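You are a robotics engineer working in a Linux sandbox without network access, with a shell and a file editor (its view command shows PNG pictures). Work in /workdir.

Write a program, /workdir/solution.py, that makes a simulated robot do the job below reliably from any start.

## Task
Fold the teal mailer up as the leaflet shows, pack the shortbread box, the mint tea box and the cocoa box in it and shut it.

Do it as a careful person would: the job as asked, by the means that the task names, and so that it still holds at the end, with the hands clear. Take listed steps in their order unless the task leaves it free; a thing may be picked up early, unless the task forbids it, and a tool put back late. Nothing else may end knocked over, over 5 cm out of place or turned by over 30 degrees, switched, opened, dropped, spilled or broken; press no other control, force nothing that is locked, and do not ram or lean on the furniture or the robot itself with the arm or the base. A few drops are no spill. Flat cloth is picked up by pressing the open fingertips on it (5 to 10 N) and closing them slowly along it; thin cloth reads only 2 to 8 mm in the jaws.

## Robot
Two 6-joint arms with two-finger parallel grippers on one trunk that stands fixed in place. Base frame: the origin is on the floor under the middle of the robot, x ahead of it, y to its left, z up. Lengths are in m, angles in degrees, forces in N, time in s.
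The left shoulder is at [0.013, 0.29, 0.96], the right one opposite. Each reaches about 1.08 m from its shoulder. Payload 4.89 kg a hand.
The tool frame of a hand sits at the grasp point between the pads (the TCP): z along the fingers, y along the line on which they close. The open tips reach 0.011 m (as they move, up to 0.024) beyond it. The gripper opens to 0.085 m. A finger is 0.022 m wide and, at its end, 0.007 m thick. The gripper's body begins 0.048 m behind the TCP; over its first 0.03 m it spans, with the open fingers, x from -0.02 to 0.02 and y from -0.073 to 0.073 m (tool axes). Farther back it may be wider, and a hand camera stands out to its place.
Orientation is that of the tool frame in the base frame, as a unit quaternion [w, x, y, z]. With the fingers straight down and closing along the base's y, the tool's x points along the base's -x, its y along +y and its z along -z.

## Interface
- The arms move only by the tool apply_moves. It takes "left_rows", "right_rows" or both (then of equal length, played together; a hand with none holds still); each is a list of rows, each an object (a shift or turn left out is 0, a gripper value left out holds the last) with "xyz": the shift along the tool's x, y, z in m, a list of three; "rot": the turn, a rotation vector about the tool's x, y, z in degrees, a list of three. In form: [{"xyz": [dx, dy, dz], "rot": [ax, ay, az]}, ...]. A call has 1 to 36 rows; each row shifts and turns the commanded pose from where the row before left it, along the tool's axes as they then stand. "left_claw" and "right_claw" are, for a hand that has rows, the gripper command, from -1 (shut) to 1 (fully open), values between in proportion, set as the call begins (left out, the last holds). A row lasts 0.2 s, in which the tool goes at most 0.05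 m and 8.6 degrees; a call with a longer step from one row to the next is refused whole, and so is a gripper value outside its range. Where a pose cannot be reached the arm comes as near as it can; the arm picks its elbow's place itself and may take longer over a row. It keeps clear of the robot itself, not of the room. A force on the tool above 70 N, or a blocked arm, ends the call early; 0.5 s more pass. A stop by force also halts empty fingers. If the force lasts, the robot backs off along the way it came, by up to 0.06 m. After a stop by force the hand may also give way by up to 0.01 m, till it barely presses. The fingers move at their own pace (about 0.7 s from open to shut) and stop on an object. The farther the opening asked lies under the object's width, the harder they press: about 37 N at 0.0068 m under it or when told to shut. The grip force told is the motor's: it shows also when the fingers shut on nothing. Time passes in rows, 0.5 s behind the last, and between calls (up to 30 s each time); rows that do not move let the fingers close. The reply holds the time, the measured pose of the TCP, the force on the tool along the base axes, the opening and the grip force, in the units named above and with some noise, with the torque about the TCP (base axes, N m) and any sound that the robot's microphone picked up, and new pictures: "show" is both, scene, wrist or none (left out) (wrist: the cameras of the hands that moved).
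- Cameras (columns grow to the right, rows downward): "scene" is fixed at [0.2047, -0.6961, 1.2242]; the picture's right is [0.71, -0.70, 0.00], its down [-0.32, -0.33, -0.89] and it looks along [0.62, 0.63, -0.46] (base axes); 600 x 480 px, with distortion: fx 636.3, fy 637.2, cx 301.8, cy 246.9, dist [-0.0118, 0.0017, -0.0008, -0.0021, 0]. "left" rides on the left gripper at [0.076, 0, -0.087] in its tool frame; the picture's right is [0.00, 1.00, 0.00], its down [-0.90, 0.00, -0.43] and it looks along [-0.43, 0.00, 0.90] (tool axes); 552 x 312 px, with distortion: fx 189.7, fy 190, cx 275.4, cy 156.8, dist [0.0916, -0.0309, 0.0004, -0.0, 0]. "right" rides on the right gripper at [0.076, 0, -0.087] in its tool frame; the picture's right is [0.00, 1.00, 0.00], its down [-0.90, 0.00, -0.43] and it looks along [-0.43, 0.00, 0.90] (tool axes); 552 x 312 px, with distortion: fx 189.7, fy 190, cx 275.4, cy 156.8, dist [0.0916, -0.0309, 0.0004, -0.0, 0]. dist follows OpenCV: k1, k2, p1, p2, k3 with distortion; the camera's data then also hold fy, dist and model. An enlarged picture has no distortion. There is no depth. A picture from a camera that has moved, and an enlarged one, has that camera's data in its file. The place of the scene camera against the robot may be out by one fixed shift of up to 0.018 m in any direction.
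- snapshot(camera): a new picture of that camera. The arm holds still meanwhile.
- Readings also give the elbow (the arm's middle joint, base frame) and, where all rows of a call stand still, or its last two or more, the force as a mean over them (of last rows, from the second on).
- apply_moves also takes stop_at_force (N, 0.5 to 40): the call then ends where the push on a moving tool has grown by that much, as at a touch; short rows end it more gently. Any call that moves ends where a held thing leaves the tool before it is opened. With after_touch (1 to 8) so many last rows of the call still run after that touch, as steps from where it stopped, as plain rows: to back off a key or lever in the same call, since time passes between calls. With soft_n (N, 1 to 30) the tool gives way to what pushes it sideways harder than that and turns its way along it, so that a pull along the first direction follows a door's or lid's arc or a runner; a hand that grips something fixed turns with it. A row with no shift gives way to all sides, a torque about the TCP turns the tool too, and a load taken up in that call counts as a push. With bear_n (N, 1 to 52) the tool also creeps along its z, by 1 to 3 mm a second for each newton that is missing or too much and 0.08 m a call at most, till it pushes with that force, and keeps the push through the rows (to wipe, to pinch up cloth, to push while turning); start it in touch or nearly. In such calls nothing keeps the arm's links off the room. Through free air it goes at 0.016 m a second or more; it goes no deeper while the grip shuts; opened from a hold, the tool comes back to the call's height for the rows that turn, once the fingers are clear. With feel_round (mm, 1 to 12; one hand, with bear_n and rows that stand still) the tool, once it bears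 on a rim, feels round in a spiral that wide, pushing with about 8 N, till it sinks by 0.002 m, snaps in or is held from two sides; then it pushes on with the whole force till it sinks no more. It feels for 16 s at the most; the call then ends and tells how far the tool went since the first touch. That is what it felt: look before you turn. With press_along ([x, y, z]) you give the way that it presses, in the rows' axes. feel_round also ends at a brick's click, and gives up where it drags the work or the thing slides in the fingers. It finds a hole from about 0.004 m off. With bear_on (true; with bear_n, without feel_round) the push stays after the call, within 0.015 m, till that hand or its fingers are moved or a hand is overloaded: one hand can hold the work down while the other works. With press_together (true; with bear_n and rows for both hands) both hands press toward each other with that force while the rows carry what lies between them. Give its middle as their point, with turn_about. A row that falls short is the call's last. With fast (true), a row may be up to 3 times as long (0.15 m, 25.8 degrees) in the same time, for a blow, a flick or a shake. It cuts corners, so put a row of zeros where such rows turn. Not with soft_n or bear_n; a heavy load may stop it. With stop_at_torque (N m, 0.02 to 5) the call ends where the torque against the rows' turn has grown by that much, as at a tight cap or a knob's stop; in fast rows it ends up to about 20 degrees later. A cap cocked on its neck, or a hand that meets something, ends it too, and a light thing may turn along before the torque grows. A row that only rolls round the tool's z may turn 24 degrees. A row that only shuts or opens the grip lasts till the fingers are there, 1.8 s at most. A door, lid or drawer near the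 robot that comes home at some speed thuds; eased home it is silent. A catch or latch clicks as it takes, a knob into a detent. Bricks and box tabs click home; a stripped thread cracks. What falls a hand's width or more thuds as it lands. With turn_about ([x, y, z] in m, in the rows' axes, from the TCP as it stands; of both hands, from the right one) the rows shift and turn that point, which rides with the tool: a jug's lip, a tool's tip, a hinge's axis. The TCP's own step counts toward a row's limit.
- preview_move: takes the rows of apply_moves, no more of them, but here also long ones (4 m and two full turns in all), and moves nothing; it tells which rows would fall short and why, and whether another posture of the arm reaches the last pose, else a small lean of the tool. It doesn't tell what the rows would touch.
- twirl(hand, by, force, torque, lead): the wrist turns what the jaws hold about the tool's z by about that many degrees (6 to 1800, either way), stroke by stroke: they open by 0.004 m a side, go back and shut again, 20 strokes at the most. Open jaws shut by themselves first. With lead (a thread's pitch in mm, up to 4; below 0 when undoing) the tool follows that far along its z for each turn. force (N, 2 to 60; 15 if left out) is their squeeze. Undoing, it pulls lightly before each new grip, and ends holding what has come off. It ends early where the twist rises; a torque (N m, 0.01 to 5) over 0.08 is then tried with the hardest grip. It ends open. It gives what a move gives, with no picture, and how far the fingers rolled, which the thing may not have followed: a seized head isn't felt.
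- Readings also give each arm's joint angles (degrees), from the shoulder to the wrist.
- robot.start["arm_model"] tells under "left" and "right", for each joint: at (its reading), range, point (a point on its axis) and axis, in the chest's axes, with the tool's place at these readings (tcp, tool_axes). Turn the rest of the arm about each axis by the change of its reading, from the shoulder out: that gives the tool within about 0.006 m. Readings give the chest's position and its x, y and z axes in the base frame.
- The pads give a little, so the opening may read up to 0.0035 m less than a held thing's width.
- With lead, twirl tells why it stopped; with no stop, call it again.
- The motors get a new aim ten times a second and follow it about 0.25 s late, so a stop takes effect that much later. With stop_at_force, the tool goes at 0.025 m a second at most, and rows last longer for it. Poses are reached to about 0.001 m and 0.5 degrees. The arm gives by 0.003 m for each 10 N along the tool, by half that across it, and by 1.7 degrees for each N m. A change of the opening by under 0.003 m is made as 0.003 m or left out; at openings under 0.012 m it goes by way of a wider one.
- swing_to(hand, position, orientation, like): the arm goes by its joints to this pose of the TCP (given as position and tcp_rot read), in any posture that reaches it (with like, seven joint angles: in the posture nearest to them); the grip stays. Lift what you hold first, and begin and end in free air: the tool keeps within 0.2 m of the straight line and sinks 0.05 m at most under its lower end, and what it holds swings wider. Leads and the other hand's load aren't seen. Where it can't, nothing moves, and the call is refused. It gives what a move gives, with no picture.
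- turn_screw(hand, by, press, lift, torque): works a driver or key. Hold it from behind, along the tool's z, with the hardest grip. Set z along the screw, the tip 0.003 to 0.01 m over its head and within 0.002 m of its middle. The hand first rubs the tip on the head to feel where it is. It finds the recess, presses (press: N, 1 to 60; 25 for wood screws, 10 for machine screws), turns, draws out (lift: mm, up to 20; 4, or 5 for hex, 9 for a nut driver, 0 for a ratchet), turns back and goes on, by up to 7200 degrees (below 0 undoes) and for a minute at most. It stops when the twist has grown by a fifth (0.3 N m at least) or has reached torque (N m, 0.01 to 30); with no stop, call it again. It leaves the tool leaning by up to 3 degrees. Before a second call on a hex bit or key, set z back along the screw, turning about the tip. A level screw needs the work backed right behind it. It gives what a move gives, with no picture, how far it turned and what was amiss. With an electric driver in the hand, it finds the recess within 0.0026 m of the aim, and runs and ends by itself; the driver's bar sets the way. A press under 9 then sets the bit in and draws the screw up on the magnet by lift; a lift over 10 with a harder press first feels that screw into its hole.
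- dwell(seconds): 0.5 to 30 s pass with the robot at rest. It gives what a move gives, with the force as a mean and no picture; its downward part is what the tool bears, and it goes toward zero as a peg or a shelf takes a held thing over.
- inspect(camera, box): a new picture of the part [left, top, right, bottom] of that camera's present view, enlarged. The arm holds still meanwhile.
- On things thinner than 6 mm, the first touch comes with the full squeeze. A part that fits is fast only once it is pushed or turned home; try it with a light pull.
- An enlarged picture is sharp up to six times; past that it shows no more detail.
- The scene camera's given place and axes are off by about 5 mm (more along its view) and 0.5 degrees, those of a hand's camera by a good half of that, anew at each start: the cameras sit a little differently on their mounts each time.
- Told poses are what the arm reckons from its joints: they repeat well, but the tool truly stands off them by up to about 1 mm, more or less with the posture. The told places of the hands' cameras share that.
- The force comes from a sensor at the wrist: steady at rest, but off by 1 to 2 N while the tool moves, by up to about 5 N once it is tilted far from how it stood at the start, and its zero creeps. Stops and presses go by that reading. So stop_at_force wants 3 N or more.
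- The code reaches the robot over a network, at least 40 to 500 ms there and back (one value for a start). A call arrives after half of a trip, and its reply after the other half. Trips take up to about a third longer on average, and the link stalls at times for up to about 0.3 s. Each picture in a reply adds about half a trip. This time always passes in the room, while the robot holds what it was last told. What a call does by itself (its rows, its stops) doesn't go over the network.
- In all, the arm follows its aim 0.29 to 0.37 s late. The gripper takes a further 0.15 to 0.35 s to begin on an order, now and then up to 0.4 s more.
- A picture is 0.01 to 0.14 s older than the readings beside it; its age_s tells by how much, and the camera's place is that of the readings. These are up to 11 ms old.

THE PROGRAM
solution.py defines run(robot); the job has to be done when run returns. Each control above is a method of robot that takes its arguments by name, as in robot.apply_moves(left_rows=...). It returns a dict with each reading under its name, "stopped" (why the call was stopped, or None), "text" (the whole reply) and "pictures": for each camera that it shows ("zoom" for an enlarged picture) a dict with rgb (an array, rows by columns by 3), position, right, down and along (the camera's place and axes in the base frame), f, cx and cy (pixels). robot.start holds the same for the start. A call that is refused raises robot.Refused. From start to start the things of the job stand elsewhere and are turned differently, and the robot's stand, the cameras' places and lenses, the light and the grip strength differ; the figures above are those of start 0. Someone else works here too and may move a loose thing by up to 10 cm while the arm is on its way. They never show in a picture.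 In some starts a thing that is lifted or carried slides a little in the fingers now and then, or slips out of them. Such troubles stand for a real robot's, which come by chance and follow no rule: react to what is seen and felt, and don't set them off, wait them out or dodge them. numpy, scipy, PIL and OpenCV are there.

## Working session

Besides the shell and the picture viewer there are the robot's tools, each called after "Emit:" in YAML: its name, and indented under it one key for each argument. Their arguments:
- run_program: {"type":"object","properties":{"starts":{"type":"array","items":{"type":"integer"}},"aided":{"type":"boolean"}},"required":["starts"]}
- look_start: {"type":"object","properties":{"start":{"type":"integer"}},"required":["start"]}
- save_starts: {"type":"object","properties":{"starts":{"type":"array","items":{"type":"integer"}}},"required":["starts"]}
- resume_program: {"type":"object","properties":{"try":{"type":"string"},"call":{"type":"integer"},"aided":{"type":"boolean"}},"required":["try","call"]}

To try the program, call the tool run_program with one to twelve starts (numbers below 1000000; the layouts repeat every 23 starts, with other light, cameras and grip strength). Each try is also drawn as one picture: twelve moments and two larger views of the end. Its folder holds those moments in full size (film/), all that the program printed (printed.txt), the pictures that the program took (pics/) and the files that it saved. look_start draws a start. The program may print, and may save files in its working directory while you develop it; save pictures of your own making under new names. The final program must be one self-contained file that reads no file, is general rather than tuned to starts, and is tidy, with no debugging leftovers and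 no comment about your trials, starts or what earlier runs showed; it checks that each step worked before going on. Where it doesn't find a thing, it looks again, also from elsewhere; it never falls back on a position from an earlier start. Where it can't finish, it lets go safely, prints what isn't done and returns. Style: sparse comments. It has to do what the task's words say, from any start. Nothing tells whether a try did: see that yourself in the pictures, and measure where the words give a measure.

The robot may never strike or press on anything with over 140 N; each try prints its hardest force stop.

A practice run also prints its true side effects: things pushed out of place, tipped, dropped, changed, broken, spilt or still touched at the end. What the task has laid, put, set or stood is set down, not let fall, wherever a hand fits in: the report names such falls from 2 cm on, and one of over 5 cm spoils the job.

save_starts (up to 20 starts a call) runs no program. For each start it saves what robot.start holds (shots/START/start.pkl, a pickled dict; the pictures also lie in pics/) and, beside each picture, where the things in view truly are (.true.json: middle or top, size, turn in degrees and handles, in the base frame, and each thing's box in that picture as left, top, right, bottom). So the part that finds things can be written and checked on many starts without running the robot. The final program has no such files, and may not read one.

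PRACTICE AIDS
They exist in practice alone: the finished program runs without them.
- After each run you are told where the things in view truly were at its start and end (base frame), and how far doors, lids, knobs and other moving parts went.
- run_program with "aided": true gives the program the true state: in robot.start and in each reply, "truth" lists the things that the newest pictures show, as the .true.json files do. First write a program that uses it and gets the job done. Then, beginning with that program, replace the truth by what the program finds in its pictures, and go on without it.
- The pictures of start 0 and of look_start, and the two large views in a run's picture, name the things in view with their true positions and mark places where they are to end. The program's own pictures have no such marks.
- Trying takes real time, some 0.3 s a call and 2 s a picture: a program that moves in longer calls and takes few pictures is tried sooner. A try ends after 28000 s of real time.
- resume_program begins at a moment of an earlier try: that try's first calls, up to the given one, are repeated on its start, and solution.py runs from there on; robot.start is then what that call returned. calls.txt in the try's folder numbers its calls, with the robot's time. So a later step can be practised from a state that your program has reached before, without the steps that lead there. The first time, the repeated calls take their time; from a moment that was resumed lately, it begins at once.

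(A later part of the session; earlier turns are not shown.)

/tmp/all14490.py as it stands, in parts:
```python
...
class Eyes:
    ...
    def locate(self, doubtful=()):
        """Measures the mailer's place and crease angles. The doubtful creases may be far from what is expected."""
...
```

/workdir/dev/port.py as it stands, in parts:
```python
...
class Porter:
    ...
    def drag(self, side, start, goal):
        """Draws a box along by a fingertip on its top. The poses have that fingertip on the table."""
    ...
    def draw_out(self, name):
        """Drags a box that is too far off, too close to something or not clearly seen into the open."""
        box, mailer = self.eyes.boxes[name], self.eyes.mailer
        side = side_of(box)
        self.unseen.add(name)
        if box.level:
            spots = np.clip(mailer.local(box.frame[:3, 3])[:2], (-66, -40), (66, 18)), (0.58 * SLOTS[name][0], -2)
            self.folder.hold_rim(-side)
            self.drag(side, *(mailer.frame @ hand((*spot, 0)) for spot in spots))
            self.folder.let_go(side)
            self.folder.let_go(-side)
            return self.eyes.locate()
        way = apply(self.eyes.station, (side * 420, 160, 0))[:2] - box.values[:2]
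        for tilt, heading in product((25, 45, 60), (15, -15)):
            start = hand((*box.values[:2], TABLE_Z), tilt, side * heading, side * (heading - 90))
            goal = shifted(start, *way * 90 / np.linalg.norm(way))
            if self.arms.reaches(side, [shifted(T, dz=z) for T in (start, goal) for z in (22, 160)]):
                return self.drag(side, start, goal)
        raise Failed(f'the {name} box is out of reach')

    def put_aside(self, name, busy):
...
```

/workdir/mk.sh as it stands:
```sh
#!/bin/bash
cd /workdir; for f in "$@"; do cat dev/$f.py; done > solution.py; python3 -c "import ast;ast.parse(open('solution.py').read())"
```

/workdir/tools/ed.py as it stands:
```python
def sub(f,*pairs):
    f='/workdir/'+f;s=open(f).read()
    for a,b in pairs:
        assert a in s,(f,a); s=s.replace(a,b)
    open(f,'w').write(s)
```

```bash
cd /workdir && python3 - <<'E'
import sys; sys.path.insert(0,'tools')
from ed import sub
sub('dev/port.py',("            return self.eyes.locate()\n","            self.eyes.locate()\n            return\n"),
 ("                return self.drag(side, start, goal)\n","                self.drag(side, start, goal)\n                return\n"))
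E
mkdir -p old/dev_073 && cp dev/*.py old/dev_073/ && ./mk.sh core shape see eyes port fold shut job dbg t7 && cat dev/t7.py && sed -n 1,100p dev/dbg.py && cat last.sh
```

```text
_run = run
def run(robot):
    truth(robot.start)
    try: _run(robot)
    finally:
        if 'STUB' not in globals(): save()

import pickle
_log = open('log.txt', 'w')
TR = {}
def log(*a):
    _log.write(' '.join(str(x) for x in a) + '\n'); _log.flush()
def truth(reply):
    for t in reply.get('truth') or []: TR[t['name'].replace('teal mailer ', '')] = t
def true_frame():
    m = TR['teal mailer']; return flat_pose(m['centre'][0] * 1000, m['centre'][1] * 1000, m['yaw'], 740)
SHORT = lambda n: ''.join(w[0] for w in n.split())
LOOK = False; HIDE = []
def note(self, tag):
    a = self.arms; sur = 'OPT' in globals()
    extra = [l for l in a.reply['text'].split('\n') if l and not l.startswith(('time_s', 'left_', 'right_', 'chest', 'left joints', 'right joints'))]
    if sur: truth(a.reply)
    elif LOOK:
        for t in TR.values(): t['old'] = 1
        truth(a.robot.snapshot(camera='scene'))
    if not LOOK:
        R = self.eyes.mailer.frame[:3, :3].T
        return log(f"{a.reply['time_s']:6.1f} . {tag:11s}", 'L', (R @ a.force(LEFT)).round(), round(a.width(LEFT)), 'R', (R @ a.force(RIGHT)).round(), round(a.width(RIGHT)), *extra)
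    D = np.linalg.inv(self.eyes.mailer.frame) @ true_frame() if 'teal mailer' in TR else np.eye(4)
    R = self.eyes.mailer.frame[:3, :3].T
    log(f"{a.reply['time_s']:6.1f} {tag:11s}", 'off', D[:2, 3].round(), round(yaw_of(D), 1), 'tilt', TR.get('teal mailer', {}).get('tilt'), '|', *[f"{SHORT(k)}={t['now']:.0f}" for k, t in sorted(TR.items()) if abs(t.get('now', 0)) > 1.5 and 'old' not in t and (LOOK or tag == 'TRUE') and not (HIDE and SHORT(k) in HIDE)],
        '| L', (R @ a.force(LEFT)).round(), round(a.width(LEFT)), 'R', (R @ a.force(RIGHT)).round(), round(a.width(RIGHT)), *extra, a.robot.touched() if sur else '')
Folder.note = note

def aided_drag(a, goal, side=RIGHT):
    G = hand((0, 30, CARD), width=OPEN)
    for it in range(6):
        M = true_frame(); d = apart(M, goal); log('drag', M[:2, 3], yaw_of(M))
        if d[0] < 2.5 and d[1] < 1.5: break
        aim = blend(M, goal, 1.2)
        a.go({side: [shifted(M @ G, dz=30), shifted(M @ G, dz=2)]}, {side: OPEN})
        a.go({side: [shifted(M @ G, dz=-3)]}, step=2)
        a.go({side: [shifted(aim @ G, dz=-3)]}, step=20)
        a.go({side: [shifted(aim @ G, dz=30)]}, show='wrist'); truth(a.reply)

def relocate(self):
    a = self.arms
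    truth(a.reply if 'OPT' in globals() else a.robot.snapshot(camera='scene'))
    self.frame = true_frame()
Folder.relocate = relocate


SHOTS = []
def keep(tag, reply):
    truth(reply)
    for name, p in reply['pictures'].items():
        SHOTS.append(dict(tag=tag, name=name, pic=p, reply={k: v for k, v in reply.items() if k not in ('pictures', 'arm_model')}, truth={k: dict(v) for k, v in TR.items()}))
    pickle.dump(SHOTS, open('shots.pkl', 'wb'))

def f1(x): return str(np.round(x, 2).tolist() if isinstance(x, (np.ndarray, float, np.floating)) else {k: round(float(v), 2) for k, v in x.items()} if isinstance(x, dict) else x)
LONG = {'front': 'front wall', 'back': 'back wall', 'lid': 'lid', 'flap': 'tuck flap', 'ear': 'ear', 'wing': 'lid wing', 'outer': 'outer wall', 'top': 'wall top', 'inner': 'inner wall'}
def long_name(c): return LONG[c] if isinstance(c, str) else ' '.join([NAME[c[1]]] + [{-1: 'front', 1: 'back'}[e] for e in c[2:]] + [LONG[c[0]]])
SEEN = {}
def eyes_note(self, tag, *more):
    out = []
    if tag in BOXES:
        b = self.boxes[tag]; t = TR.get(tag + ' box'); out = [b.values, 'h', b.size[2], 'q', getattr(b, 'quality', None)]
        if t: out += ['err', np.r_[b.values[:2] - np.array(t['centre'][:2]) * 1e3, wrap(b.values[2] - t['yaw'], 180)].round(1)]
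    if tag == 'shown':
        for n in BOXES:
            t = TR.get(n + ' box'); p = apply(np.linalg.inv(true_frame()), np.array(t['centre']) * 1e3).round().astype(int) if t else [999]
            if abs(p[0]) < 260: out += [n[0] + ('?' if 'old' in t else ''), p, f"y{round(wrap(t['yaw'] - TR['teal mailer']['yaw'] - 90, 180))}", f"t{t.get('tilt')}"]
    if tag in ('survey', 'locate'):
        m = self.mailer; t = TR.get('teal mailer'); out = [m.values[:3].round(1)]
        if t: out += ['err', np.r_[m.values[:2] - np.array(t['centre'][:2]) * 1e3, wrap(m.values[2] - t['yaw'])].round(1)]
        for c in m.creases:
            t = TR.get(long_name(c), {'old': 1}); now = (m.angle(c), t.get('now', 0) if 'old' not in t else SEEN.get(c, (0, 0))[1])
            if c not in SEEN or np.abs(np.subtract(now, SEEN[c])).max() > 2.5 or 'old' not in t and abs(now[0] - now[1]) > 6:
                SEEN[c] = now; out += [f"{SHORT(long_name(c))}={now[0]:.0f}" + (f"/{now[1]:.0f}" if 'old' not in t else '')]
    log(f"{self.arms.reply['time_s']:6.1f} {tag:11s}", *map(f1, out), *map(f1, more))
Eyes.note = eyes_note
def eyes_glance(self, side):
    t = self.arms.reply['time_s']
    if not SHOTS or SHOTS[-1]['t'] != t:
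        for v in TR.values(): v['old'] = 1
    r = self.arms.robot.snapshot(camera=NAME[side]); truth(r); w = self.arms.width(side)
    SHOTS.append(dict(name=NAME[side], pic=r['pictures'][NAME[side]], t=t, mount=self.mounts[side], truth={k: dict(v) for k, v in TR.items()}, peek=w < 80, T=self.arms.measured(side), w=w,
        mailer=self.mailer and (self.mailer.values.copy(), list(self.mailer.creases))))
    return View(r['pictures'][NAME[side]], self.mounts[side], w)
Eyes.glance = eyes_glance
def save(): pickle.dump(SHOTS, open('shots.pkl', 'wb'))

STAGES = [[('back', 89), ('lid', -11)], [('front', 90)], [(('ear', RIGHT, d), 93) for d in NAME], [(('ear', LEFT, d), 93) for d in NAME], [],
    [('front', 90), ('back', 90), *[((c, s), 90) for c in ('outer', 'top', 'inner') for s in NAME], *[(('ear', s, d), 90) for s in NAME for d in NAME]], [('flap', 55), (('wing', RIGHT), 95)], [(('wing', LEFT), 95)]]
def resume(robot, stage):
    """Eyes as they would be after so many stages, from the truth and the calibration of the earlier try."""
    if 'left_position' not in robot.start: robot.start = robot.dwell(seconds=0.5)
    a = Arms(robot); e = Eyes(a)
    for c in ('scene',): truth(robot.snapshot(camera=c))
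    t = TR.setdefault('teal mailer', CAL.get('mailer')); e.mailer = Mailer(t['centre'][0] * 1e3, t['centre'][1] * 1e3, t['yaw'])
    for c, v in sum(STAGES[:stage], []): e.mailer.expect(c, v)
    e.station = flat_pose(CAL['edge'] - TABLE_EDGE_Y, MIDDLE_Y, -90, TABLE_Z); a.y_range = (-780, 530)
    for s in NAME: e.mounts[s][:] = CAL[NAME[s]]
    for n, z in BOXES.items(): e.boxes[n] = Box(n, z, *CAL[n])
    x, y = GRID[..., 0], GRID[..., 1]; bl = (x > 1030) & (y > -260) & (y < 140) | (y < -680) | (y > 465) | (x > CAL['edge'] + 700); e.room_map = cv2.distanceTransform((~bl).astype(np.uint8), cv2.DIST_L2, 5) * CELL
    return a, e, Folder(a, e), Porter(a, e, Folder(a, e))
#!/bin/bash
# usage: last.sh [tail lines] [grep pattern]
cd /workdir; n=$(ls runs | sort -V | tail -1 | cut -c1-3); date
for d in runs/${n}_*; do echo "== $d"; grep -v '^  *[\^~]\|frozen\|robot_link\|runpy' $d/printed.txt | tail -${1:-4} | cut -c1-300; cat $(find $d -name log.txt) | grep -E "${2:-.}" | cut -c1-330; done
```

Emit:
run_program:
  starts: [92,93,94,95,96,97,98,99,103,104]
  aided: true

```text
start 92: the program ran to its end; ended at 861 s after 359 calls; force stops 0; side effects: none; picture: runs/074_start92/film.png
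truly, at the start (base frame, m): teal mailer middle [0.752, -0.071, 0.741], turned -58.0 degrees; shortbread box middle [0.738, -0.438, 0.755], turned -154.0 degrees; teal mailer inside top [0.755, -0.069, 0.743], turned -58.0 degrees; mint tea box middle [0.925, 0.242, 0.758], turned 56.0 degrees; cocoa box middle [0.814, -0.339, 0.757], turned -134.0 degrees; teal mailer left inner wall middle [0.652, 0.088, 0.741], turned to 0.0 degrees (shut 90.0, open 0.0); teal mailer left wall top middle [0.669, 0.061, 0.741], turned to 0.0 degrees (shut 90.0, open 0.0); teal mailer left front ear middle [0.616, -0.019, 0.741], turned to -0.0 degrees (shut 90.0, open 0.0); teal mailer left outer wall middle [0.686, 0.033, 0.741], turned to -0.0 degrees (shut 90.0, open 0.0); teal mailer left back ear middle [0.764, 0.073, 0.741], turned to 0.0 degrees (shut 90.0, open 0.0); teal mailer right front ear middle [0.739, -0.216, 0.741], turned to -0.0 degrees (shut 90.0, open 0.0); teal mailer front wall middle [0.677, -0.118, 0.741], turned to 0.0 degrees (shut 90.0, open 0.0); teal mailer left lid wing middle [0.846, 0.11, 0.741], turned to 0.0 degrees (shut 90.0, open 0.0)
truly, at the end (base frame, m): teal mailer middle [0.682, -0.037, 0.741], turned -90.0 degrees; teal mailer right wall top middle [0.683, -0.127, 0.8], turned to 94.4 degrees (shut 90.0, open 0.0); teal mailer left wall top middle [0.682, 0.053, 0.8], turned to 93.9 degrees (shut 90.0, open 0.0); teal mailer right outer wall middle [0.683, -0.131, 0.771], turned to 89.6 degrees (shut 90.0, open 0.0); teal mailer left outer wall middle [0.682, 0.056, 0.771], turned to 89.6 degrees (shut 90.0, open 0.0); teal mailer right lid wing middle [0.682, -0.117, 0.777], turned to 94.5 degrees (shut 90.0, open 0.0); teal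 mailer right inner wall middle [0.683, -0.124, 0.771], turned to 85.5 degrees (shut 90.0, open 0.0); teal mailer left inner wall middle [0.682, 0.049, 0.771], turned to 85.4 degrees (shut 90.0, open 0.0); teal mailer lid middle [0.683, -0.037, 0.799], turned to 90.4 degrees (shut 90.0, open 0.0); teal mailer front wall middle [0.623, -0.037, 0.771], turned to 89.2 degrees (shut 90.0, open 0.0); teal mailer tuck flap middle [0.626, -0.037, 0.771], turned to 89.2 degrees (shut 90.0, open 0.0); teal mailer back wall middle [0.741, -0.037, 0.771], turned to 91.2 degrees (shut 90.0, open 0.0)
truly, parts that move: teal mailer left inner wall turns from 90 (shut) to 0 (open) degrees: 0 at the start, 0 to 98.8 on the way, 85.4 at the end; teal mailer left wall top turns from 90 (shut) to 0 (open) degrees: 0 at the start, 0 to 113 on the way, 93.9 at the end; teal mailer left front ear turns from 90 (shut) to 0 (open) degrees: -0 at the start, -74.3 to 167.6 on the way, 89.5 at the end; teal mailer left outer wall turns from 90 (shut) to 0 (open) degrees: -0 at the start, -0.1 to 90.5 on the way, 89.6 at the end; teal mailer left back ear turns from 90 (shut) to 0 (open) degrees: 0 at the start, -63 to 164.2 on the way, 89.5 at the end; teal mailer right front ear turns from 90 (shut) to 0 (open) degrees: -0 at the start, -74.3 to 171.1 on the way, 89.5 at the end; teal mailer front wall turns from 90 (shut) to 0 (open) degrees: 0 at the start, -0.8 to 159.8 on the way, 89.2 at the end; teal mailer left lid wing turns from 90 (shut) to 0 (open) degrees: 0 at the start, 0 to 159.6 on the way, 94 at the end
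The mailer is folded, packed and shut.

start 93: the program ran to its end; ended at 991 s after 384 calls; force stops 0; side effects: none; picture: runs/074_start93/film.png
truly, at the start (base frame, m): teal mailer middle [0.755, -0.148, 0.741], turned -29.0 degrees; shortbread box middle [0.874, -0.36, 0.755], turned 68.0 degrees; teal mailer inside top [0.757, -0.144, 0.743], turned -29.0 degrees; mint tea box middle [0.69, 0.201, 0.758], turned 140.0 degrees; cocoa box middle [1.007, -0.38, 0.757], turned 23.0 degrees; teal mailer left lid wing middle [0.752, 0.057, 0.741], turned to 0.0 degrees (shut 90.0, open 0.0); teal mailer left back ear middle [0.697, -0.015, 0.741], turned to 0.0 degrees (shut 90.0, open 0.0); teal mailer left inner wall middle [0.592, -0.055, 0.741], turned to 0.0 degrees (shut 90.0, open 0.0); teal mailer left wall top middle [0.62, -0.071, 0.741], turned to 0.0 degrees (shut 90.0, open 0.0); teal mailer left outer wall middle [0.648, -0.087, 0.741], turned to -0.0 degrees (shut 90.0, open 0.0); teal mailer lid middle [0.842, 0.005, 0.741], turned to -0.0 degrees (shut 90.0, open 0.0); teal mailer back wall middle [0.799, -0.07, 0.741], turned to -0.0 degrees (shut 90.0, open 0.0); teal mailer tuck flap middle [0.883, 0.078, 0.741], turned to -0.0 degrees (shut 90.0, open 0.0); teal mailer left front ear middle [0.611, -0.167, 0.741], turned to -0.0 degrees (shut 90.0, open 0.0); teal mailer front wall middle [0.712, -0.224, 0.741], turned to 0.0 degrees (shut 90.0, open 0.0); teal mailer right front ear middle [0.814, -0.281, 0.741], turned to -0.0 degrees (shut 90.0, open 0.0)
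truly, at the end (base frame, m): teal mailer middle [0.682, -0.042, 0.741], turned -90.0 degrees; teal mailer right wall top middle [0.682, -0.132, 0.8], turned to 93.7 degrees (shut 90.0, open 0.0); teal mailer left wall top middle [0.682, 0.048, 0.8], turned to 94.3 degrees (shut 90.0, open 0.0); teal mailer right outer wall middle [0.682, -0.136, 0.771], turned to 89.6 degrees (shut 90.0, open 0.0); teal mailer left outer wall middle [0.682, 0.051, 0.771], turned to 89.6 degrees (shut 90.0, open 0.0); teal mailer right lid wing middle [0.682, -0.122, 0.778], turned to 95.2 degrees (shut 90.0, open 0.0); teal mailer left inner wall middle [0.682, 0.044, 0.771], turned to 85.0 degrees (shut 90.0, open 0.0); teal mailer lid middle [0.682, -0.042, 0.799], turned to 89.9 degrees (shut 90.0, open 0.0); teal mailer tuck flap middle [0.626, -0.042, 0.772], turned to 89.7 degrees (shut 90.0, open 0.0); teal mailer front wall middle [0.623, -0.042, 0.771], turned to 89.2 degrees (shut 90.0, open 0.0)
truly, parts that move: teal mailer left lid wing turns from 90 (shut) to 0 (open) degrees: 0 at the start, 0 to 165.5 on the way, 97.6 at the end; teal mailer left back ear turns from 90 (shut) to 0 (open) degrees: 0 at the start, -68.4 to 165.4 on the way, 89.5 at the end; teal mailer left inner wall turns from 90 (shut) to 0 (open) degrees: 0 at the start, 0 to 100.6 on the way, 85 at the end; teal mailer left wall top turns from 90 (shut) to 0 (open) degrees: 0 at the start, 0 to 114.5 on the way, 94.3 at the end; teal mailer left outer wall turns from 90 (shut) to 0 (open) degrees: -0 at the start, -0 to 90.6 on the way, 89.6 at the end; teal mailer lid turns from 90 (shut) to 0 (open) degrees: -0 at the start, -35 to 89.9 on the way, 89.9 at the end; teal mailer back wall turns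 from 90 (shut) to 0 (open) degrees: -0 at the start, -0.4 to 158 on the way, 91.2 at the end; teal mailer tuck flap turns from 90 (shut) to 0 (open) degrees: -0 at the start, -1.4 to 108.4 on the way, 89.7 at the end
The mailer is folded, packed and shut.

start 94: the program ran to its end; ended at 972 s after 377 calls; force stops 0; side effects: none; picture: runs/074_start94/film.png
truly, at the start (base frame, m): teal mailer middle [0.763, -0.119, 0.741], turned -63.0 degrees; shortbread box middle [0.813, -0.49, 0.755], turned -58.0 degrees; teal mailer inside top [0.766, -0.117, 0.743], turned -63.0 degrees; mint tea box middle [0.931, 0.173, 0.758], turned 128.0 degrees; cocoa box middle [0.816, -0.381, 0.757], turned 5.0 degrees; teal mailer left inner wall middle [0.676, 0.049, 0.741], turned to 0.0 degrees (shut 90.0, open 0.0); teal mailer left wall top middle [0.691, 0.02, 0.741], turned to 0.0 degrees (shut 90.0, open 0.0); teal mailer left outer wall middle [0.706, -0.009, 0.741], turned to -0.0 degrees (shut 90.0, open 0.0); teal mailer left front ear middle [0.632, -0.056, 0.741], turned to -0.0 degrees (shut 90.0, open 0.0); teal mailer left back ear middle [0.787, 0.025, 0.741], turned to 0.0 degrees (shut 90.0, open 0.0); teal mailer right front ear middle [0.739, -0.262, 0.741], turned to -0.0 degrees (shut 90.0, open 0.0); teal mailer front wall middle [0.685, -0.159, 0.741], turned to 0.0 degrees (shut 90.0, open 0.0); teal mailer left lid wing middle [0.872, 0.055, 0.741], turned to 0.0 degrees (shut 90.0, open 0.0); teal mailer right outer wall middle [0.819, -0.228, 0.741], turned to -0.0 degrees (shut 90.0, open 0.0); teal mailer right wall top middle [0.835, -0.257, 0.741], turned to 0.0 degrees (shut 90.0, open 0.0); teal mailer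 right inner wall middle [0.849, -0.286, 0.741], turned to 0.0 degrees (shut 90.0, open 0.0)
truly, at the end (base frame, m): teal mailer middle [0.681, -0.041, 0.741], turned -90.0 degrees; teal mailer right wall top middle [0.682, -0.131, 0.8], turned to 93.9 degrees (shut 90.0, open 0.0); teal mailer left wall top middle [0.68, 0.05, 0.8], turned to 93.9 degrees (shut 90.0, open 0.0); teal mailer right outer wall middle [0.682, -0.134, 0.771], turned to 89.6 degrees (shut 90.0, open 0.0); teal mailer left outer wall middle [0.68, 0.053, 0.771], turned to 89.6 degrees (shut 90.0, open 0.0); teal mailer right inner wall middle [0.682, -0.127, 0.771], turned to 86.1 degrees (shut 90.0, open 0.0); teal mailer right lid wing middle [0.682, -0.12, 0.777], turned to 96.0 degrees (shut 90.0, open 0.0); teal mailer left inner wall middle [0.68, 0.046, 0.771], turned to 85.4 degrees (shut 90.0, open 0.0); teal mailer lid middle [0.682, -0.041, 0.798], turned to 90.9 degrees (shut 90.0, open 0.0); teal mailer front wall middle [0.622, -0.041, 0.771], turned to 89.3 degrees (shut 90.0, open 0.0); teal mailer tuck flap middle [0.625, -0.041, 0.77], turned to 88.6 degrees (shut 90.0, open 0.0); teal mailer back wall middle [0.74, -0.04, 0.771], turned to 91.1 degrees (shut 90.0, open 0.0)
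truly, parts that move: teal mailer left inner wall turns from 90 (shut) to 0 (open) degrees: 0 at the start, 0 to 97.6 on the way, 85.4 at the end; teal mailer left wall top turns from 90 (shut) to 0 (open) degrees: 0 at the start, 0 to 113 on the way, 93.9 at the end; teal mailer left outer wall turns from 90 (shut) to 0 (open) degrees: -0 at the start, -0 to 90.6 on the way, 89.6 at the end; teal mailer left front ear turns from 90 (shut) to 0 (open) degrees: -0 at the start, -75.4 to 168.5 on the way, 89.8 at the end; teal mailer left back ear turns from 90 (shut) to 0 (open) degrees: 0 at the start, -68.5 to 166 on the way, 90 at the end; teal mailer right front ear turns from 90 (shut) to 0 (open) degrees: -0 at the start, -73.6 to 168.9 on the way, 89.5 at the end; teal mailer front wall turns from 90 (shut) to 0 (open) degrees: 0 at the start, -0.8 to 160.1 on the way, 89.3 at the end; teal mailer left lid wing turns from 90 (shut) to 0 (open) degrees: 0 at the start, 0 to 162.2 on the way, 95.8 at the end
The mailer is folded, packed and shut.

start 95: the program ran to its end; ended at 868 s after 367 calls; force stops 0; side effects: none; picture: runs/074_start95/film.png
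truly, at the start (base frame, m): teal mailer middle [0.763, -0.087, 0.741], turned -95.0 degrees; shortbread box middle [0.899, -0.443, 0.755], turned -106.0 degrees; teal mailer inside top [0.767, -0.088, 0.743], turned -95.0 degrees; mint tea box middle [0.939, 0.235, 0.758], turned 176.0 degrees; cocoa box middle [1.045, -0.368, 0.757], turned 88.0 degrees; teal mailer left front ear middle [0.686, 0.036, 0.741], turned to -0.0 degrees (shut 90.0, open 0.0); teal mailer right inner wall middle [0.748, -0.275, 0.741], turned to 0.0 degrees (shut 90.0, open 0.0); teal mailer right wall top middle [0.751, -0.243, 0.741], turned to 0.0 degrees (shut 90.0, open 0.0); teal mailer front wall middle [0.675, -0.08, 0.741], turned to 0.0 degrees (shut 90.0, open 0.0); teal mailer right outer wall middle [0.753, -0.21, 0.741], turned to -0.0 degrees (shut 90.0, open 0.0); teal mailer right front ear middle [0.667, -0.196, 0.741], turned to -0.0 degrees (shut 90.0, open 0.0); teal mailer left wall top middle [0.776, 0.068, 0.741], turned to 0.0 degrees (shut 90.0, open 0.0); teal mailer left inner wall middle [0.779, 0.1, 0.741], turned to 0.0 degrees (shut 90.0, open 0.0); teal mailer left outer wall middle [0.773, 0.035, 0.741], turned to -0.0 degrees (shut 90.0, open 0.0); teal mailer right back ear middle [0.841, -0.21, 0.741], turned to 0.0 degrees (shut 90.0, open 0.0); teal mailer right lid wing middle [0.931, -0.205, 0.741], turned to 0.0 degrees (shut 90.0, open 0.0)
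truly, at the end (base frame, m): teal mailer middle [0.718, -0.04, 0.741], turned -90.0 degrees; teal mailer right wall top middle [0.718, -0.13, 0.8], turned to 93.9 degrees (shut 90.0, open 0.0); teal mailer left wall top middle [0.718, 0.05, 0.8], turned to 94.0 degrees (shut 90.0, open 0.0); teal mailer right outer wall middle [0.718, -0.134, 0.771], turned to 89.6 degrees (shut 90.0, open 0.0); teal mailer left outer wall middle [0.718, 0.053, 0.771], turned to 89.6 degrees (shut 90.0, open 0.0); teal mailer right inner wall middle [0.718, -0.127, 0.771], turned to 86.1 degrees (shut 90.0, open 0.0); teal mailer right lid wing middle [0.718, -0.12, 0.777], turned to 95.0 degrees (shut 90.0, open 0.0); teal mailer left inner wall middle [0.718, 0.046, 0.771], turned to 85.3 degrees (shut 90.0, open 0.0); teal mailer lid middle [0.718, -0.04, 0.798], turned to 90.8 degrees (shut 90.0, open 0.0); teal mailer front wall middle [0.658, -0.04, 0.771], turned to 89.2 degrees (shut 90.0, open 0.0); teal mailer tuck flap middle [0.661, -0.04, 0.77], turned to 88.7 degrees (shut 90.0, open 0.0); teal mailer back wall middle [0.776, -0.04, 0.771], turned to 91.2 degrees (shut 90.0, open 0.0)
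truly, parts that move: teal mailer left front ear turns from 90 (shut) to 0 (open) degrees: -0 at the start, -74.8 to 168.6 on the way, 89.6 at the end; teal mailer right inner wall turns from 90 (shut) to 0 (open) degrees: 0 at the start, 0 to 108 on the way, 86.1 at the end; teal mailer right wall top turns from 90 (shut) to 0 (open) degrees: 0 at the start, 0 to 114.5 on the way, 93.9 at the end; teal mailer front wall turns from 90 (shut) to 0 (open) degrees: 0 at the start, -0.8 to 160 on the way, 89.2 at the end; teal mailer right outer wall turns from 90 (shut) to 0 (open) degrees: -0 at the start, -0 to 90.3 on the way, 89.6 at the end; teal mailer right front ear turns from 90 (shut) to 0 (open) degrees: -0 at the start, -72.7 to 169 on the way, 89.5 at the end; teal mailer left wall top turns from 90 (shut) to 0 (open) degrees: 0 at the start, 0 to 114.2 on the way, 94 at the end; teal mailer left inner wall turns from 90 (shut) to 0 (open) degrees: 0 at the start, 0 to 98.8 on the way, 85.3 at the end
The mailer is folded, packed and shut.

start 96: the program ran to its end; ended at 918 s after 394 calls; force stops 0; side effects: none; picture: runs/074_start96/film.png
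truly, at the start (base frame, m): teal mailer middle [0.864, -0.104, 0.741], turned 127.0 degrees; shortbread box middle [0.666, -0.47, 0.755], turned 80.0 degrees; teal mailer inside top [0.861, -0.107, 0.743], turned 127.0 degrees; mint tea box middle [0.907, 0.116, 0.758], turned -88.0 degrees; cocoa box middle [0.867, -0.406, 0.757], turned 103.0 degrees; teal mailer tuck flap middle [0.658, -0.26, 0.741], turned to 0.0 degrees (shut 90.0, open 0.0); teal mailer lid middle [0.724, -0.21, 0.741], turned to -0.0 degrees (shut 90.0, open 0.0); teal mailer left lid wing middle [0.786, -0.293, 0.741], turned to 0.0 degrees (shut 90.0, open 0.0); teal mailer right lid wing middle [0.661, -0.128, 0.742], turned to 0.0 degrees (shut 90.0, open 0.0); teal mailer back wall middle [0.794, -0.158, 0.741], turned to -0.0 degrees (shut 90.0, open 0.0); teal mailer left back ear middle [0.865, -0.249, 0.741], turned to 0.0 degrees (shut 90.0, open 0.0); teal mailer right inner wall middle [0.751, 0.046, 0.742], turned to 0.0 degrees (shut 90.0, open 0.0); teal mailer right wall top middle [0.77, 0.02, 0.742], turned to 0.0 degrees (shut 90.0, open 0.0); teal mailer right back ear middle [0.725, -0.064, 0.741], turned to 0.0 degrees (shut 90.0, open 0.0); teal mailer right outer wall middle [0.79, -0.006, 0.742], turned to 0.0 degrees (shut 90.0, open 0.0)
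truly, at the end (base frame, m): teal mailer middle [0.683, -0.042, 0.741], turned -90.0 degrees; teal mailer left wall top middle [0.682, 0.048, 0.8], turned to 94.5 degrees (shut 90.0, open 0.0); teal mailer right wall top middle [0.683, -0.132, 0.8], turned to 94.3 degrees (shut 90.0, open 0.0); teal mailer left outer wall middle [0.682, 0.051, 0.771], turned to 89.6 degrees (shut 90.0, open 0.0); teal mailer right outer wall middle [0.683, -0.136, 0.771], turned to 89.6 degrees (shut 90.0, open 0.0); teal mailer left inner wall middle [0.682, 0.044, 0.771], turned to 85.5 degrees (shut 90.0, open 0.0); teal mailer right lid wing middle [0.683, -0.123, 0.776], turned to 92.2 degrees (shut 90.0, open 0.0); teal mailer right inner wall middle [0.683, -0.129, 0.771], turned to 85.8 degrees (shut 90.0, open 0.0); teal mailer lid middle [0.683, -0.042, 0.798], turned to 91.1 degrees (shut 90.0, open 0.0); teal mailer front wall middle [0.623, -0.043, 0.771], turned to 89.2 degrees (shut 90.0, open 0.0); teal mailer tuck flap middle [0.626, -0.043, 0.77], turned to 88.5 degrees (shut 90.0, open 0.0); teal mailer back wall middle [0.741, -0.042, 0.771], turned to 91.2 degrees (shut 90.0, open 0.0)
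truly, parts that move: teal mailer tuck flap turns from 90 (shut) to 0 (open) degrees: 0 at the start, -1.4 to 113.6 on the way, 88.5 at the end; teal mailer lid turns from 90 (shut) to 0 (open) degrees: -0 at the start, -35 to 91.1 on the way, 91.1 at the end; teal mailer left lid wing turns from 90 (shut) to 0 (open) degrees: 0 at the start, 0 to 161.3 on the way, 95.3 at the end; teal mailer right lid wing turns from 90 (shut) to 0 (open) degrees: 0 at the start, 0 to 161.6 on the way, 92.2 at the end; teal mailer back wall turns from 90 (shut) to 0 (open) degrees: -0 at the start, -0.6 to 156.3 on the way, 91.2 at the end; teal mailer left back ear turns from 90 (shut) to 0 (open) degrees: 0 at the start, -62.7 to 166.8 on the way, 89.5 at the end; teal mailer right inner wall turns from 90 (shut) to 0 (open) degrees: 0 at the start, 0 to 109.3 on the way, 85.8 at the end; teal mailer right wall top turns from 90 (shut) to 0 (open) degrees: 0 at the start, 0 to 115 on the way, 94.3 at the end
The mailer is folded, packed and shut.

start 97: the program ran to its end; ended at 926 s after 398 calls; force stops 0; side effects: none; picture: runs/074_start97/film.png
truly, at the start (base frame, m): teal mailer middle [0.777, -0.161, 0.741], turned -2.0 degrees; shortbread box middle [0.935, -0.372, 0.755], turned -171.0 degrees; teal mailer inside top [0.777, -0.157, 0.743], turned -2.0 degrees; mint tea box middle [0.88, 0.201, 0.758], turned 144.0 degrees; cocoa box middle [0.797, -0.382, 0.757], turned -166.0 degrees; teal mailer left lid wing middle [0.679, 0.019, 0.741], turned to 0.0 degrees (shut 90.0, open 0.0); teal mailer tuck flap middle [0.785, 0.097, 0.741], turned to -0.0 degrees (shut 90.0, open 0.0); teal mailer lid middle [0.783, 0.014, 0.741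], turned to -0.0 degrees (shut 90.0, open 0.0); teal mailer left back ear middle [0.664, -0.07, 0.741], turned to 0.0 degrees (shut 90.0, open 0.0); teal mailer back wall middle [0.78, -0.072, 0.741], turned to -0.0 degrees (shut 90.0, open 0.0); teal mailer left front ear middle [0.659, -0.245, 0.741], turned to -0.0 degrees (shut 90.0, open 0.0); teal mailer right lid wing middle [0.886, 0.012, 0.741], turned to 0.0 degrees (shut 90.0, open 0.0); teal mailer front wall middle [0.775, -0.249, 0.741], turned to 0.0 degrees (shut 90.0, open 0.0); teal mailer left outer wall middle [0.654, -0.157, 0.741], turned to -0.0 degrees (shut 90.0, open 0.0); teal mailer left wall top middle [0.621, -0.156, 0.741], turned to -0.0 degrees (shut 90.0, open 0.0); teal mailer left inner wall middle [0.589, -0.155, 0.741], turned to -0.0 degrees (shut 90.0, open 0.0)
truly, at the end (base frame, m): teal mailer middle [0.683, -0.039, 0.741], turned -90.0 degrees; teal mailer right wall top middle [0.683, -0.129, 0.8], turned to 94.5 degrees (shut 90.0, open 0.0); teal mailer left wall top middle [0.682, 0.052, 0.8], turned to 94.1 degrees (shut 90.0, open 0.0); teal mailer right outer wall middle [0.683, -0.132, 0.771], turned to 89.6 degrees (shut 90.0, open 0.0); teal mailer left outer wall middle [0.682, 0.055, 0.771], turned to 89.6 degrees (shut 90.0, open 0.0); teal mailer right lid wing middle [0.683, -0.118, 0.777], turned to 95.5 degrees (shut 90.0, open 0.0); teal mailer left lid wing middle [0.682, 0.042, 0.777], turned to 94.8 degrees (shut 90.0, open 0.0); teal mailer right inner wall middle [0.683, -0.125, 0.771], turned to 85.6 degrees (shut 90.0, open 0.0); teal mailer left inner wall middle [0.682, 0.048, 0.771], turned to 85.2 degrees (shut 90.0, open 0.0); teal mailer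 lid middle [0.683, -0.039, 0.799], turned to 90.2 degrees (shut 90.0, open 0.0); teal mailer tuck flap middle [0.626, -0.039, 0.772], turned to 89.4 degrees (shut 90.0, open 0.0); teal mailer front wall middle [0.623, -0.039, 0.771], turned to 89.2 degrees (shut 90.0, open 0.0); teal mailer back wall middle [0.741, -0.038, 0.771], turned to 91.1 degrees (shut 90.0, open 0.0)
truly, parts that move: teal mailer left lid wing turns from 90 (shut) to 0 (open) degrees: 0 at the start, 0 to 162 on the way, 94.8 at the end; teal mailer tuck flap turns from 90 (shut) to 0 (open) degrees: -0 at the start, -1.3 to 111.4 on the way, 89.4 at the end; teal mailer lid turns from 90 (shut) to 0 (open) degrees: -0 at the start, -34.4 to 90.2 on the way, 90.2 at the end; teal mailer left back ear turns from 90 (shut) to 0 (open) degrees: 0 at the start, -65.5 to 165.9 on the way, 90.1 at the end; teal mailer back wall turns from 90 (shut) to 0 (open) degrees: -0 at the start, -0.7 to 157.2 on the way, 91.1 at the end; teal mailer left front ear turns from 90 (shut) to 0 (open) degrees: -0 at the start, -74.9 to 169.2 on the way, 89.8 at the end; teal mailer right lid wing turns from 90 (shut) to 0 (open) degrees: 0 at the start, 0 to 162.3 on the way, 95.5 at the end; teal mailer front wall turns from 90 (shut) to 0 (open) degrees: 0 at the start, -1.1 to 160 on the way, 89.2 at the end
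The mailer is folded, packed and shut.

start 98: the program ran to its end; ended at 903 s after 367 calls; force stops 0; side effects: none; picture: runs/074_start98/film.png
truly, at the start (base frame, m): teal mailer middle [0.728, -0.144, 0.741], turned -71.0 degrees; shortbread box middle [0.92, -0.363, 0.755], turned 163.0 degrees; teal mailer inside top [0.732, -0.142, 0.743], turned -71.0 degrees; mint tea box middle [0.911, 0.203, 0.758], turned -107.0 degrees; cocoa box middle [0.754, -0.406, 0.757], turned -32.0 degrees; teal mailer left inner wall middle [0.666, 0.034, 0.741], turned to 0.0 degrees (shut 90.0, open 0.0); teal mailer left wall top middle [0.677, 0.004, 0.741], turned to 0.0 degrees (shut 90.0, open 0.0); teal mailer left outer wall middle [0.688, -0.027, 0.741], turned to -0.0 degrees (shut 90.0, open 0.0); teal mailer left front ear middle [0.608, -0.063, 0.741], turned to -0.0 degrees (shut 90.0, open 0.0); teal mailer left back ear middle [0.772, -0.005, 0.741], turned to 0.0 degrees (shut 90.0, open 0.0); teal mailer right front ear middle [0.684, -0.282, 0.741], turned to -0.0 degrees (shut 90.0, open 0.0); teal mailer right inner wall middle [0.79, -0.321, 0.741], turned to 0.0 degrees (shut 90.0, open 0.0); teal mailer left lid wing middle [0.861, 0.012, 0.741], turned to 0.0 degrees (shut 90.0, open 0.0); teal mailer right wall top middle [0.779, -0.291, 0.741], turned to 0.0 degrees (shut 90.0, open 0.0); teal mailer front wall middle [0.645, -0.173, 0.741], turned to 0.0 degrees (shut 90.0, open 0.0); teal mailer right outer wall middle [0.768, -0.26, 0.741], turned to -0.0 degrees (shut 90.0, open 0.0)
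truly, at the end (base frame, m): teal mailer middle [0.685, -0.039, 0.741], turned -90.0 degrees; teal mailer left wall top middle [0.685, 0.051, 0.8], turned to 94.0 degrees (shut 90.0, open 0.0); teal mailer right wall top middle [0.685, -0.129, 0.8], turned to 94.1 degrees (shut 90.0, open 0.0); teal mailer left outer wall middle [0.685, 0.054, 0.771], turned to 89.6 degrees (shut 90.0, open 0.0); teal mailer right outer wall middle [0.685, -0.133, 0.771], turned to 89.6 degrees (shut 90.0, open 0.0); teal mailer left inner wall middle [0.685, 0.048, 0.771], turned to 85.7 degrees (shut 90.0, open 0.0); teal mailer right lid wing middle [0.684, -0.119, 0.777], turned to 95.1 degrees (shut 90.0, open 0.0); teal mailer lid middle [0.685, -0.039, 0.799], turned to 90.1 degrees (shut 90.0, open 0.0); teal mailer tuck flap middle [0.628, -0.039, 0.772], turned to 89.5 degrees (shut 90.0, open 0.0); teal mailer front wall middle [0.625, -0.039, 0.771], turned to 89.2 degrees (shut 90.0, open 0.0); teal mailer back wall middle [0.743, -0.039, 0.771], turned to 91.2 degrees (shut 90.0, open 0.0)
truly, parts that move: teal mailer left inner wall turns from 90 (shut) to 0 (open) degrees: 0 at the start, 0 to 109.9 on the way, 85.7 at the end; teal mailer left wall top turns from 90 (shut) to 0 (open) degrees: 0 at the start, 0 to 113.7 on the way, 94 at the end; teal mailer left outer wall turns from 90 (shut) to 0 (open) degrees: -0 at the start, -0 to 90.5 on the way, 89.6 at the end; teal mailer left front ear turns from 90 (shut) to 0 (open) degrees: -0 at the start, -72.9 to 169.9 on the way, 89.5 at the end; teal mailer left back ear turns from 90 (shut) to 0 (open) degrees: 0 at the start, -69.9 to 165 on the way, 89.5 at the end; teal mailer right front ear turns from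 90 (shut) to 0 (open) degrees: -0 at the start, -72.9 to 168.8 on the way, 89.5 at the end; teal mailer right inner wall turns from 90 (shut) to 0 (open) degrees: 0 at the start, 0 to 108.5 on the way, 85.9 at the end; teal mailer left lid wing turns from 90 (shut) to 0 (open) degrees: 0 at the start, 0 to 161.7 on the way, 95.2 at the end
The mailer is folded, packed and shut.

start 99: the program ran to its end; ended at 851 s after 376 calls; force stops 0; side effects: none; picture: runs/074_start99/film.png
truly, at the start (base frame, m): teal mailer middle [0.7, -0.032, 0.741], turned -81.0 degrees; shortbread box middle [0.877, -0.239, 0.755], turned 35.0 degrees; teal mailer inside top [0.704, -0.031, 0.743], turned -81.0 degrees; mint tea box middle [0.773, 0.308, 0.758], turned 13.0 degrees; cocoa box middle [0.953, -0.346, 0.757], turned -113.0 degrees; teal mailer right inner wall middle [0.728, -0.218, 0.741], turned to 0.0 degrees (shut 90.0, open 0.0); teal mailer right wall top middle [0.723, -0.186, 0.741], turned to 0.0 degrees (shut 90.0, open 0.0); teal mailer right outer wall middle [0.718, -0.153, 0.741], turned to -0.0 degrees (shut 90.0, open 0.0); teal mailer right front ear middle [0.631, -0.16, 0.741], turned to -0.0 degrees (shut 90.0, open 0.0); teal mailer right back ear middle [0.803, -0.133, 0.741], turned to 0.0 degrees (shut 90.0, open 0.0); teal mailer left inner wall middle [0.672, 0.154, 0.741], turned to 0.0 degrees (shut 90.0, open 0.0); teal mailer left wall top middle [0.677, 0.122, 0.741], turned to 0.0 degrees (shut 90.0, open 0.0); teal mailer left outer wall middle [0.681, 0.09, 0.741], turned to -0.0 degrees (shut 90.0, open 0.0); teal mailer left front ear middle [0.596, 0.07, 0.741], turned to -0.0 degrees (shut 90.0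, open 0.0); teal mailer right lid wing middle [0.89, -0.108, 0.741], turned to 0.0 degrees (shut 90.0, open 0.0); teal mailer left back ear middle [0.769, 0.096, 0.741], turned to 0.0 degrees (shut 90.0, open 0.0)
truly, at the end (base frame, m): teal mailer middle [0.684, -0.039, 0.741], turned -90.0 degrees; teal mailer left wall top middle [0.684, 0.051, 0.8], turned to 94.4 degrees (shut 90.0, open 0.0); teal mailer right wall top middle [0.684, -0.129, 0.8], turned to 93.7 degrees (shut 90.0, open 0.0); teal mailer left outer wall middle [0.684, 0.054, 0.771], turned to 89.6 degrees (shut 90.0, open 0.0); teal mailer right outer wall middle [0.684, -0.133, 0.771], turned to 89.6 degrees (shut 90.0, open 0.0); teal mailer left inner wall middle [0.684, 0.047, 0.771], turned to 84.9 degrees (shut 90.0, open 0.0); teal mailer right inner wall middle [0.684, -0.126, 0.771], turned to 86.4 degrees (shut 90.0, open 0.0); teal mailer right lid wing middle [0.683, -0.119, 0.777], turned to 96.5 degrees (shut 90.0, open 0.0); teal mailer lid middle [0.684, -0.039, 0.799], turned to 90.4 degrees (shut 90.0, open 0.0); teal mailer front wall middle [0.625, -0.039, 0.771], turned to 89.2 degrees (shut 90.0, open 0.0); teal mailer tuck flap middle [0.628, -0.039, 0.771], turned to 89.1 degrees (shut 90.0, open 0.0); teal mailer back wall middle [0.742, -0.039, 0.771], turned to 91.1 degrees (shut 90.0, open 0.0)
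truly, parts that move: teal mailer right inner wall turns from 90 (shut) to 0 (open) degrees: 0 at the start, 0 to 112 on the way, 86.4 at the end; teal mailer right wall top turns from 90 (shut) to 0 (open) degrees: 0 at the start, 0 to 115.3 on the way, 93.7 at the end; teal mailer right outer wall turns from 90 (shut) to 0 (open) degrees: -0 at the start, -0 to 90.5 on the way, 89.6 at the end; teal mailer right front ear turns from 90 (shut) to 0 (open) degrees: -0 at the start, -73.3 to 171.6 on the way, 89.5 at the end; teal mailer right back ear turns from 90 (shut) to 0 (open) degrees: 0 at the start, -68.2 to 163.8 on the way, 89.5 at the end; teal mailer left inner wall turns from 90 (shut) to 0 (open) degrees: 0 at the start, 0 to 99.7 on the way, 84.9 at the end; teal mailer left wall top turns from 90 (shut) to 0 (open) degrees: 0 at the start, 0 to 113.7 on the way, 94.4 at the end; teal mailer left outer wall turns from 90 (shut) to 0 (open) degrees: -0 at the start, -0 to 90.5 on the way, 89.6 at the end
The mailer is folded, packed and shut.

start 103: the program ran to its end; ended at 978 s after 379 calls; force stops 0; side effects: none; picture: runs/074_start103/film.png
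truly, at the start (base frame, m): teal mailer middle [0.775, -0.03, 0.741], turned -140.0 degrees; shortbread box middle [0.801, -0.342, 0.755], turned -152.0 degrees; teal mailer inside top [0.778, -0.033, 0.743], turned -140.0 degrees; mint tea box middle [0.839, 0.232, 0.758], turned -80.0 degrees; cocoa box middle [0.934, -0.412, 0.757], turned -135.0 degrees; teal mailer right front ear middle [0.63, -0.038, 0.741], turned to -0.0 degrees (shut 90.0, open 0.0); teal mailer front wall middle [0.718, 0.037, 0.741], turned to 0.0 degrees (shut 90.0, open 0.0); teal mailer right inner wall middle [0.632, -0.152, 0.741], turned to 0.0 degrees (shut 90.0, open 0.0); teal mailer right wall top middle [0.656, -0.131, 0.741], turned to 0.0 degrees (shut 90.0, open 0.0); teal mailer right outer wall middle [0.681, -0.109, 0.741], turned to -0.0 degrees (shut 90.0, open 0.0); teal mailer left front ear middle [0.807, 0.112, 0.741], turned to -0.0 degrees (shut 90.0, open 0.0); teal mailer right back ear middle [0.743, -0.171, 0.741], turned to 0.0 degrees (shut 90.0, open 0.0)
truly, at the end (base frame, m): teal mailer middle [0.682, -0.039, 0.741], turned -89.0 degrees; teal mailer right wall top middle [0.683, -0.13, 0.8], turned to 94.7 degrees (shut 90.0, open 0.0); teal mailer left wall top middle [0.681, 0.051, 0.8], turned to 93.5 degrees (shut 90.0, open 0.0); teal mailer right outer wall middle [0.683, -0.133, 0.771], turned to 89.6 degrees (shut 90.0, open 0.0); teal mailer left outer wall middle [0.681, 0.054, 0.771], turned to 89.6 degrees (shut 90.0, open 0.0); teal mailer right inner wall middle [0.683, -0.126, 0.771], turned to 84.8 degrees (shut 90.0, open 0.0); teal mailer left inner wall middle [0.681, 0.047, 0.771], turned to 86.0 degrees (shut 90.0,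 open 0.0); teal mailer right lid wing middle [0.683, -0.119, 0.776], turned to 95.3 degrees (shut 90.0, open 0.0); teal mailer lid middle [0.683, -0.039, 0.798], turned to 91.2 degrees (shut 90.0, open 0.0); teal mailer front wall middle [0.623, -0.04, 0.771], turned to 89.3 degrees (shut 90.0, open 0.0); teal mailer tuck flap middle [0.626, -0.04, 0.77], turned to 88.4 degrees (shut 90.0, open 0.0); teal mailer back wall middle [0.741, -0.039, 0.771], turned to 91.1 degrees (shut 90.0, open 0.0)
truly, parts that move: teal mailer right front ear turns from 90 (shut) to 0 (open) degrees: -0 at the start, -71.9 to 167.9 on the way, 89.5 at the end; teal mailer front wall turns from 90 (shut) to 0 (open) degrees: 0 at the start, -1 to 159.9 on the way, 89.3 at the end; teal mailer right inner wall turns from 90 (shut) to 0 (open) degrees: 0 at the start, 0 to 102.7 on the way, 84.8 at the end; teal mailer right wall top turns from 90 (shut) to 0 (open) degrees: 0 at the start, 0 to 114.5 on the way, 94.7 at the end; teal mailer right outer wall turns from 90 (shut) to 0 (open) degrees: -0 at the start, -0 to 90.4 on the way, 89.6 at the end; teal mailer left front ear turns from 90 (shut) to 0 (open) degrees: -0 at the start, -74.5 to 168.8 on the way, 89.5 at the end; teal mailer right back ear turns from 90 (shut) to 0 (open) degrees: 0 at the start, -68.7 to 167.5 on the way, 89.5 at the end; teal mailer right lid wing turns from 90 (shut) to 0 (open) degrees: 0 at the start, 0 to 160.9 on the way, 95.3 at the end
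The mailer is folded, packed and shut.

start 104: the program ran to its end; ended at 965 s after 403 calls; force stops 0; side effects: none; picture: runs/074_start104/film.png
truly, at the start (base frame, m): teal mailer middle [0.75, -0.165, 0.741], turned -2.0 degrees; shortbread box middle [0.824, -0.378, 0.755], turned -123.0 degrees; teal mailer inside top [0.75, -0.161, 0.743], turned -2.0 degrees; mint tea box middle [0.946, 0.099, 0.758], turned 71.0 degrees; cocoa box middle [1.006, -0.364, 0.757], turned -66.0 degrees; teal mailer left lid wing middle [0.653, 0.015, 0.741], turned to 0.0 degrees (shut 90.0, open 0.0); teal mailer left back ear middle [0.637, -0.073, 0.741], turned to 0.0 degrees (shut 90.0, open 0.0); teal mailer tuck flap middle [0.76, 0.093, 0.741], turned to -0.0 degrees (shut 90.0, open 0.0); teal mailer lid middle [0.757, 0.01, 0.741], turned to -0.0 degrees (shut 90.0, open 0.0); teal mailer left front ear middle [0.63, -0.248, 0.741], turned to -0.0 degrees (shut 90.0, open 0.0); teal mailer left inner wall middle [0.562, -0.158, 0.741], turned to -0.0 degrees (shut 90.0, open 0.0); teal mailer left wall top middle [0.594, -0.159, 0.741], turned to -0.0 degrees (shut 90.0, open 0.0); teal mailer back wall middle [0.753, -0.077, 0.741], turned to -0.0 degrees (shut 90.0, open 0.0); teal mailer left outer wall middle [0.627, -0.16, 0.741], turned to -0.0 degrees (shut 90.0, open 0.0); teal mailer front wall middle [0.746, -0.254, 0.741], turned to 0.0 degrees (shut 90.0, open 0.0); teal mailer right lid wing middle [0.861, 0.007, 0.741], turned to 0.0 degrees (shut 90.0, open 0.0)
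truly, at the end (base frame, m): teal mailer middle [0.684, -0.042, 0.741], turned -90.0 degrees; teal mailer left wall top middle [0.683, 0.048, 0.8], turned to 93.4 degrees (shut 90.0, open 0.0); teal mailer right wall top middle [0.684, -0.133, 0.8], turned to 94.0 degrees (shut 90.0, open 0.0); teal mailer left outer wall middle [0.683, 0.051, 0.771], turned to 89.6 degrees (shut 90.0, open 0.0); teal mailer right outer wall middle [0.684, -0.136, 0.771], turned to 89.6 degrees (shut 90.0, open 0.0); teal mailer left inner wall middle [0.683, 0.044, 0.771], turned to 86.1 degrees (shut 90.0, open 0.0); teal mailer right inner wall middle [0.684, -0.129, 0.771], turned to 85.3 degrees (shut 90.0, open 0.0); teal mailer right lid wing middle [0.684, -0.122, 0.777], turned to 96.7 degrees (shut 90.0, open 0.0); teal mailer lid middle [0.684, -0.042, 0.799], turned to 90.5 degrees (shut 90.0, open 0.0); teal mailer front wall middle [0.624, -0.043, 0.771], turned to 89.3 degrees (shut 90.0, open 0.0); teal mailer tuck flap middle [0.627, -0.043, 0.771], turned to 89.1 degrees (shut 90.0, open 0.0); teal mailer back wall middle [0.742, -0.042, 0.771], turned to 91.1 degrees (shut 90.0, open 0.0)
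truly, parts that move: teal mailer left lid wing turns from 90 (shut) to 0 (open) degrees: 0 at the start, 0 to 164.1 on the way, 97.1 at the end; teal mailer left back ear turns from 90 (shut) to 0 (open) degrees: 0 at the start, -64 to 167 on the way, 89.5 at the end; teal mailer tuck flap turns from 90 (shut) to 0 (open) degrees: -0 at the start, -1.4 to 113.2 on the way, 89.1 at the end; teal mailer lid turns from 90 (shut) to 0 (open) degrees: -0 at the start, -35.7 to 90.5 on the way, 90.5 at the end; teal mailer left front ear turns from 90 (shut) to 0 (open) degrees: -0 at the start, -73.6 to 169.2 on the way, 89.6 at the end; teal mailer left inner wall turns from 90 (shut) to 0 (open) degrees: -0 at the start, -0 to 109.1 on the way, 86.1 at the end; teal mailer left wall top turns from 90 (shut) to 0 (open) degrees: -0 at the start, -0 to 111.6 on the way, 93.4 at the end; teal mailer back wall turns from 90 (shut) to 0 (open) degrees: -0 at the start, -0.6 to 156.7 on the way, 91.1 at the end
The mailer is folded, packed and shut.
```

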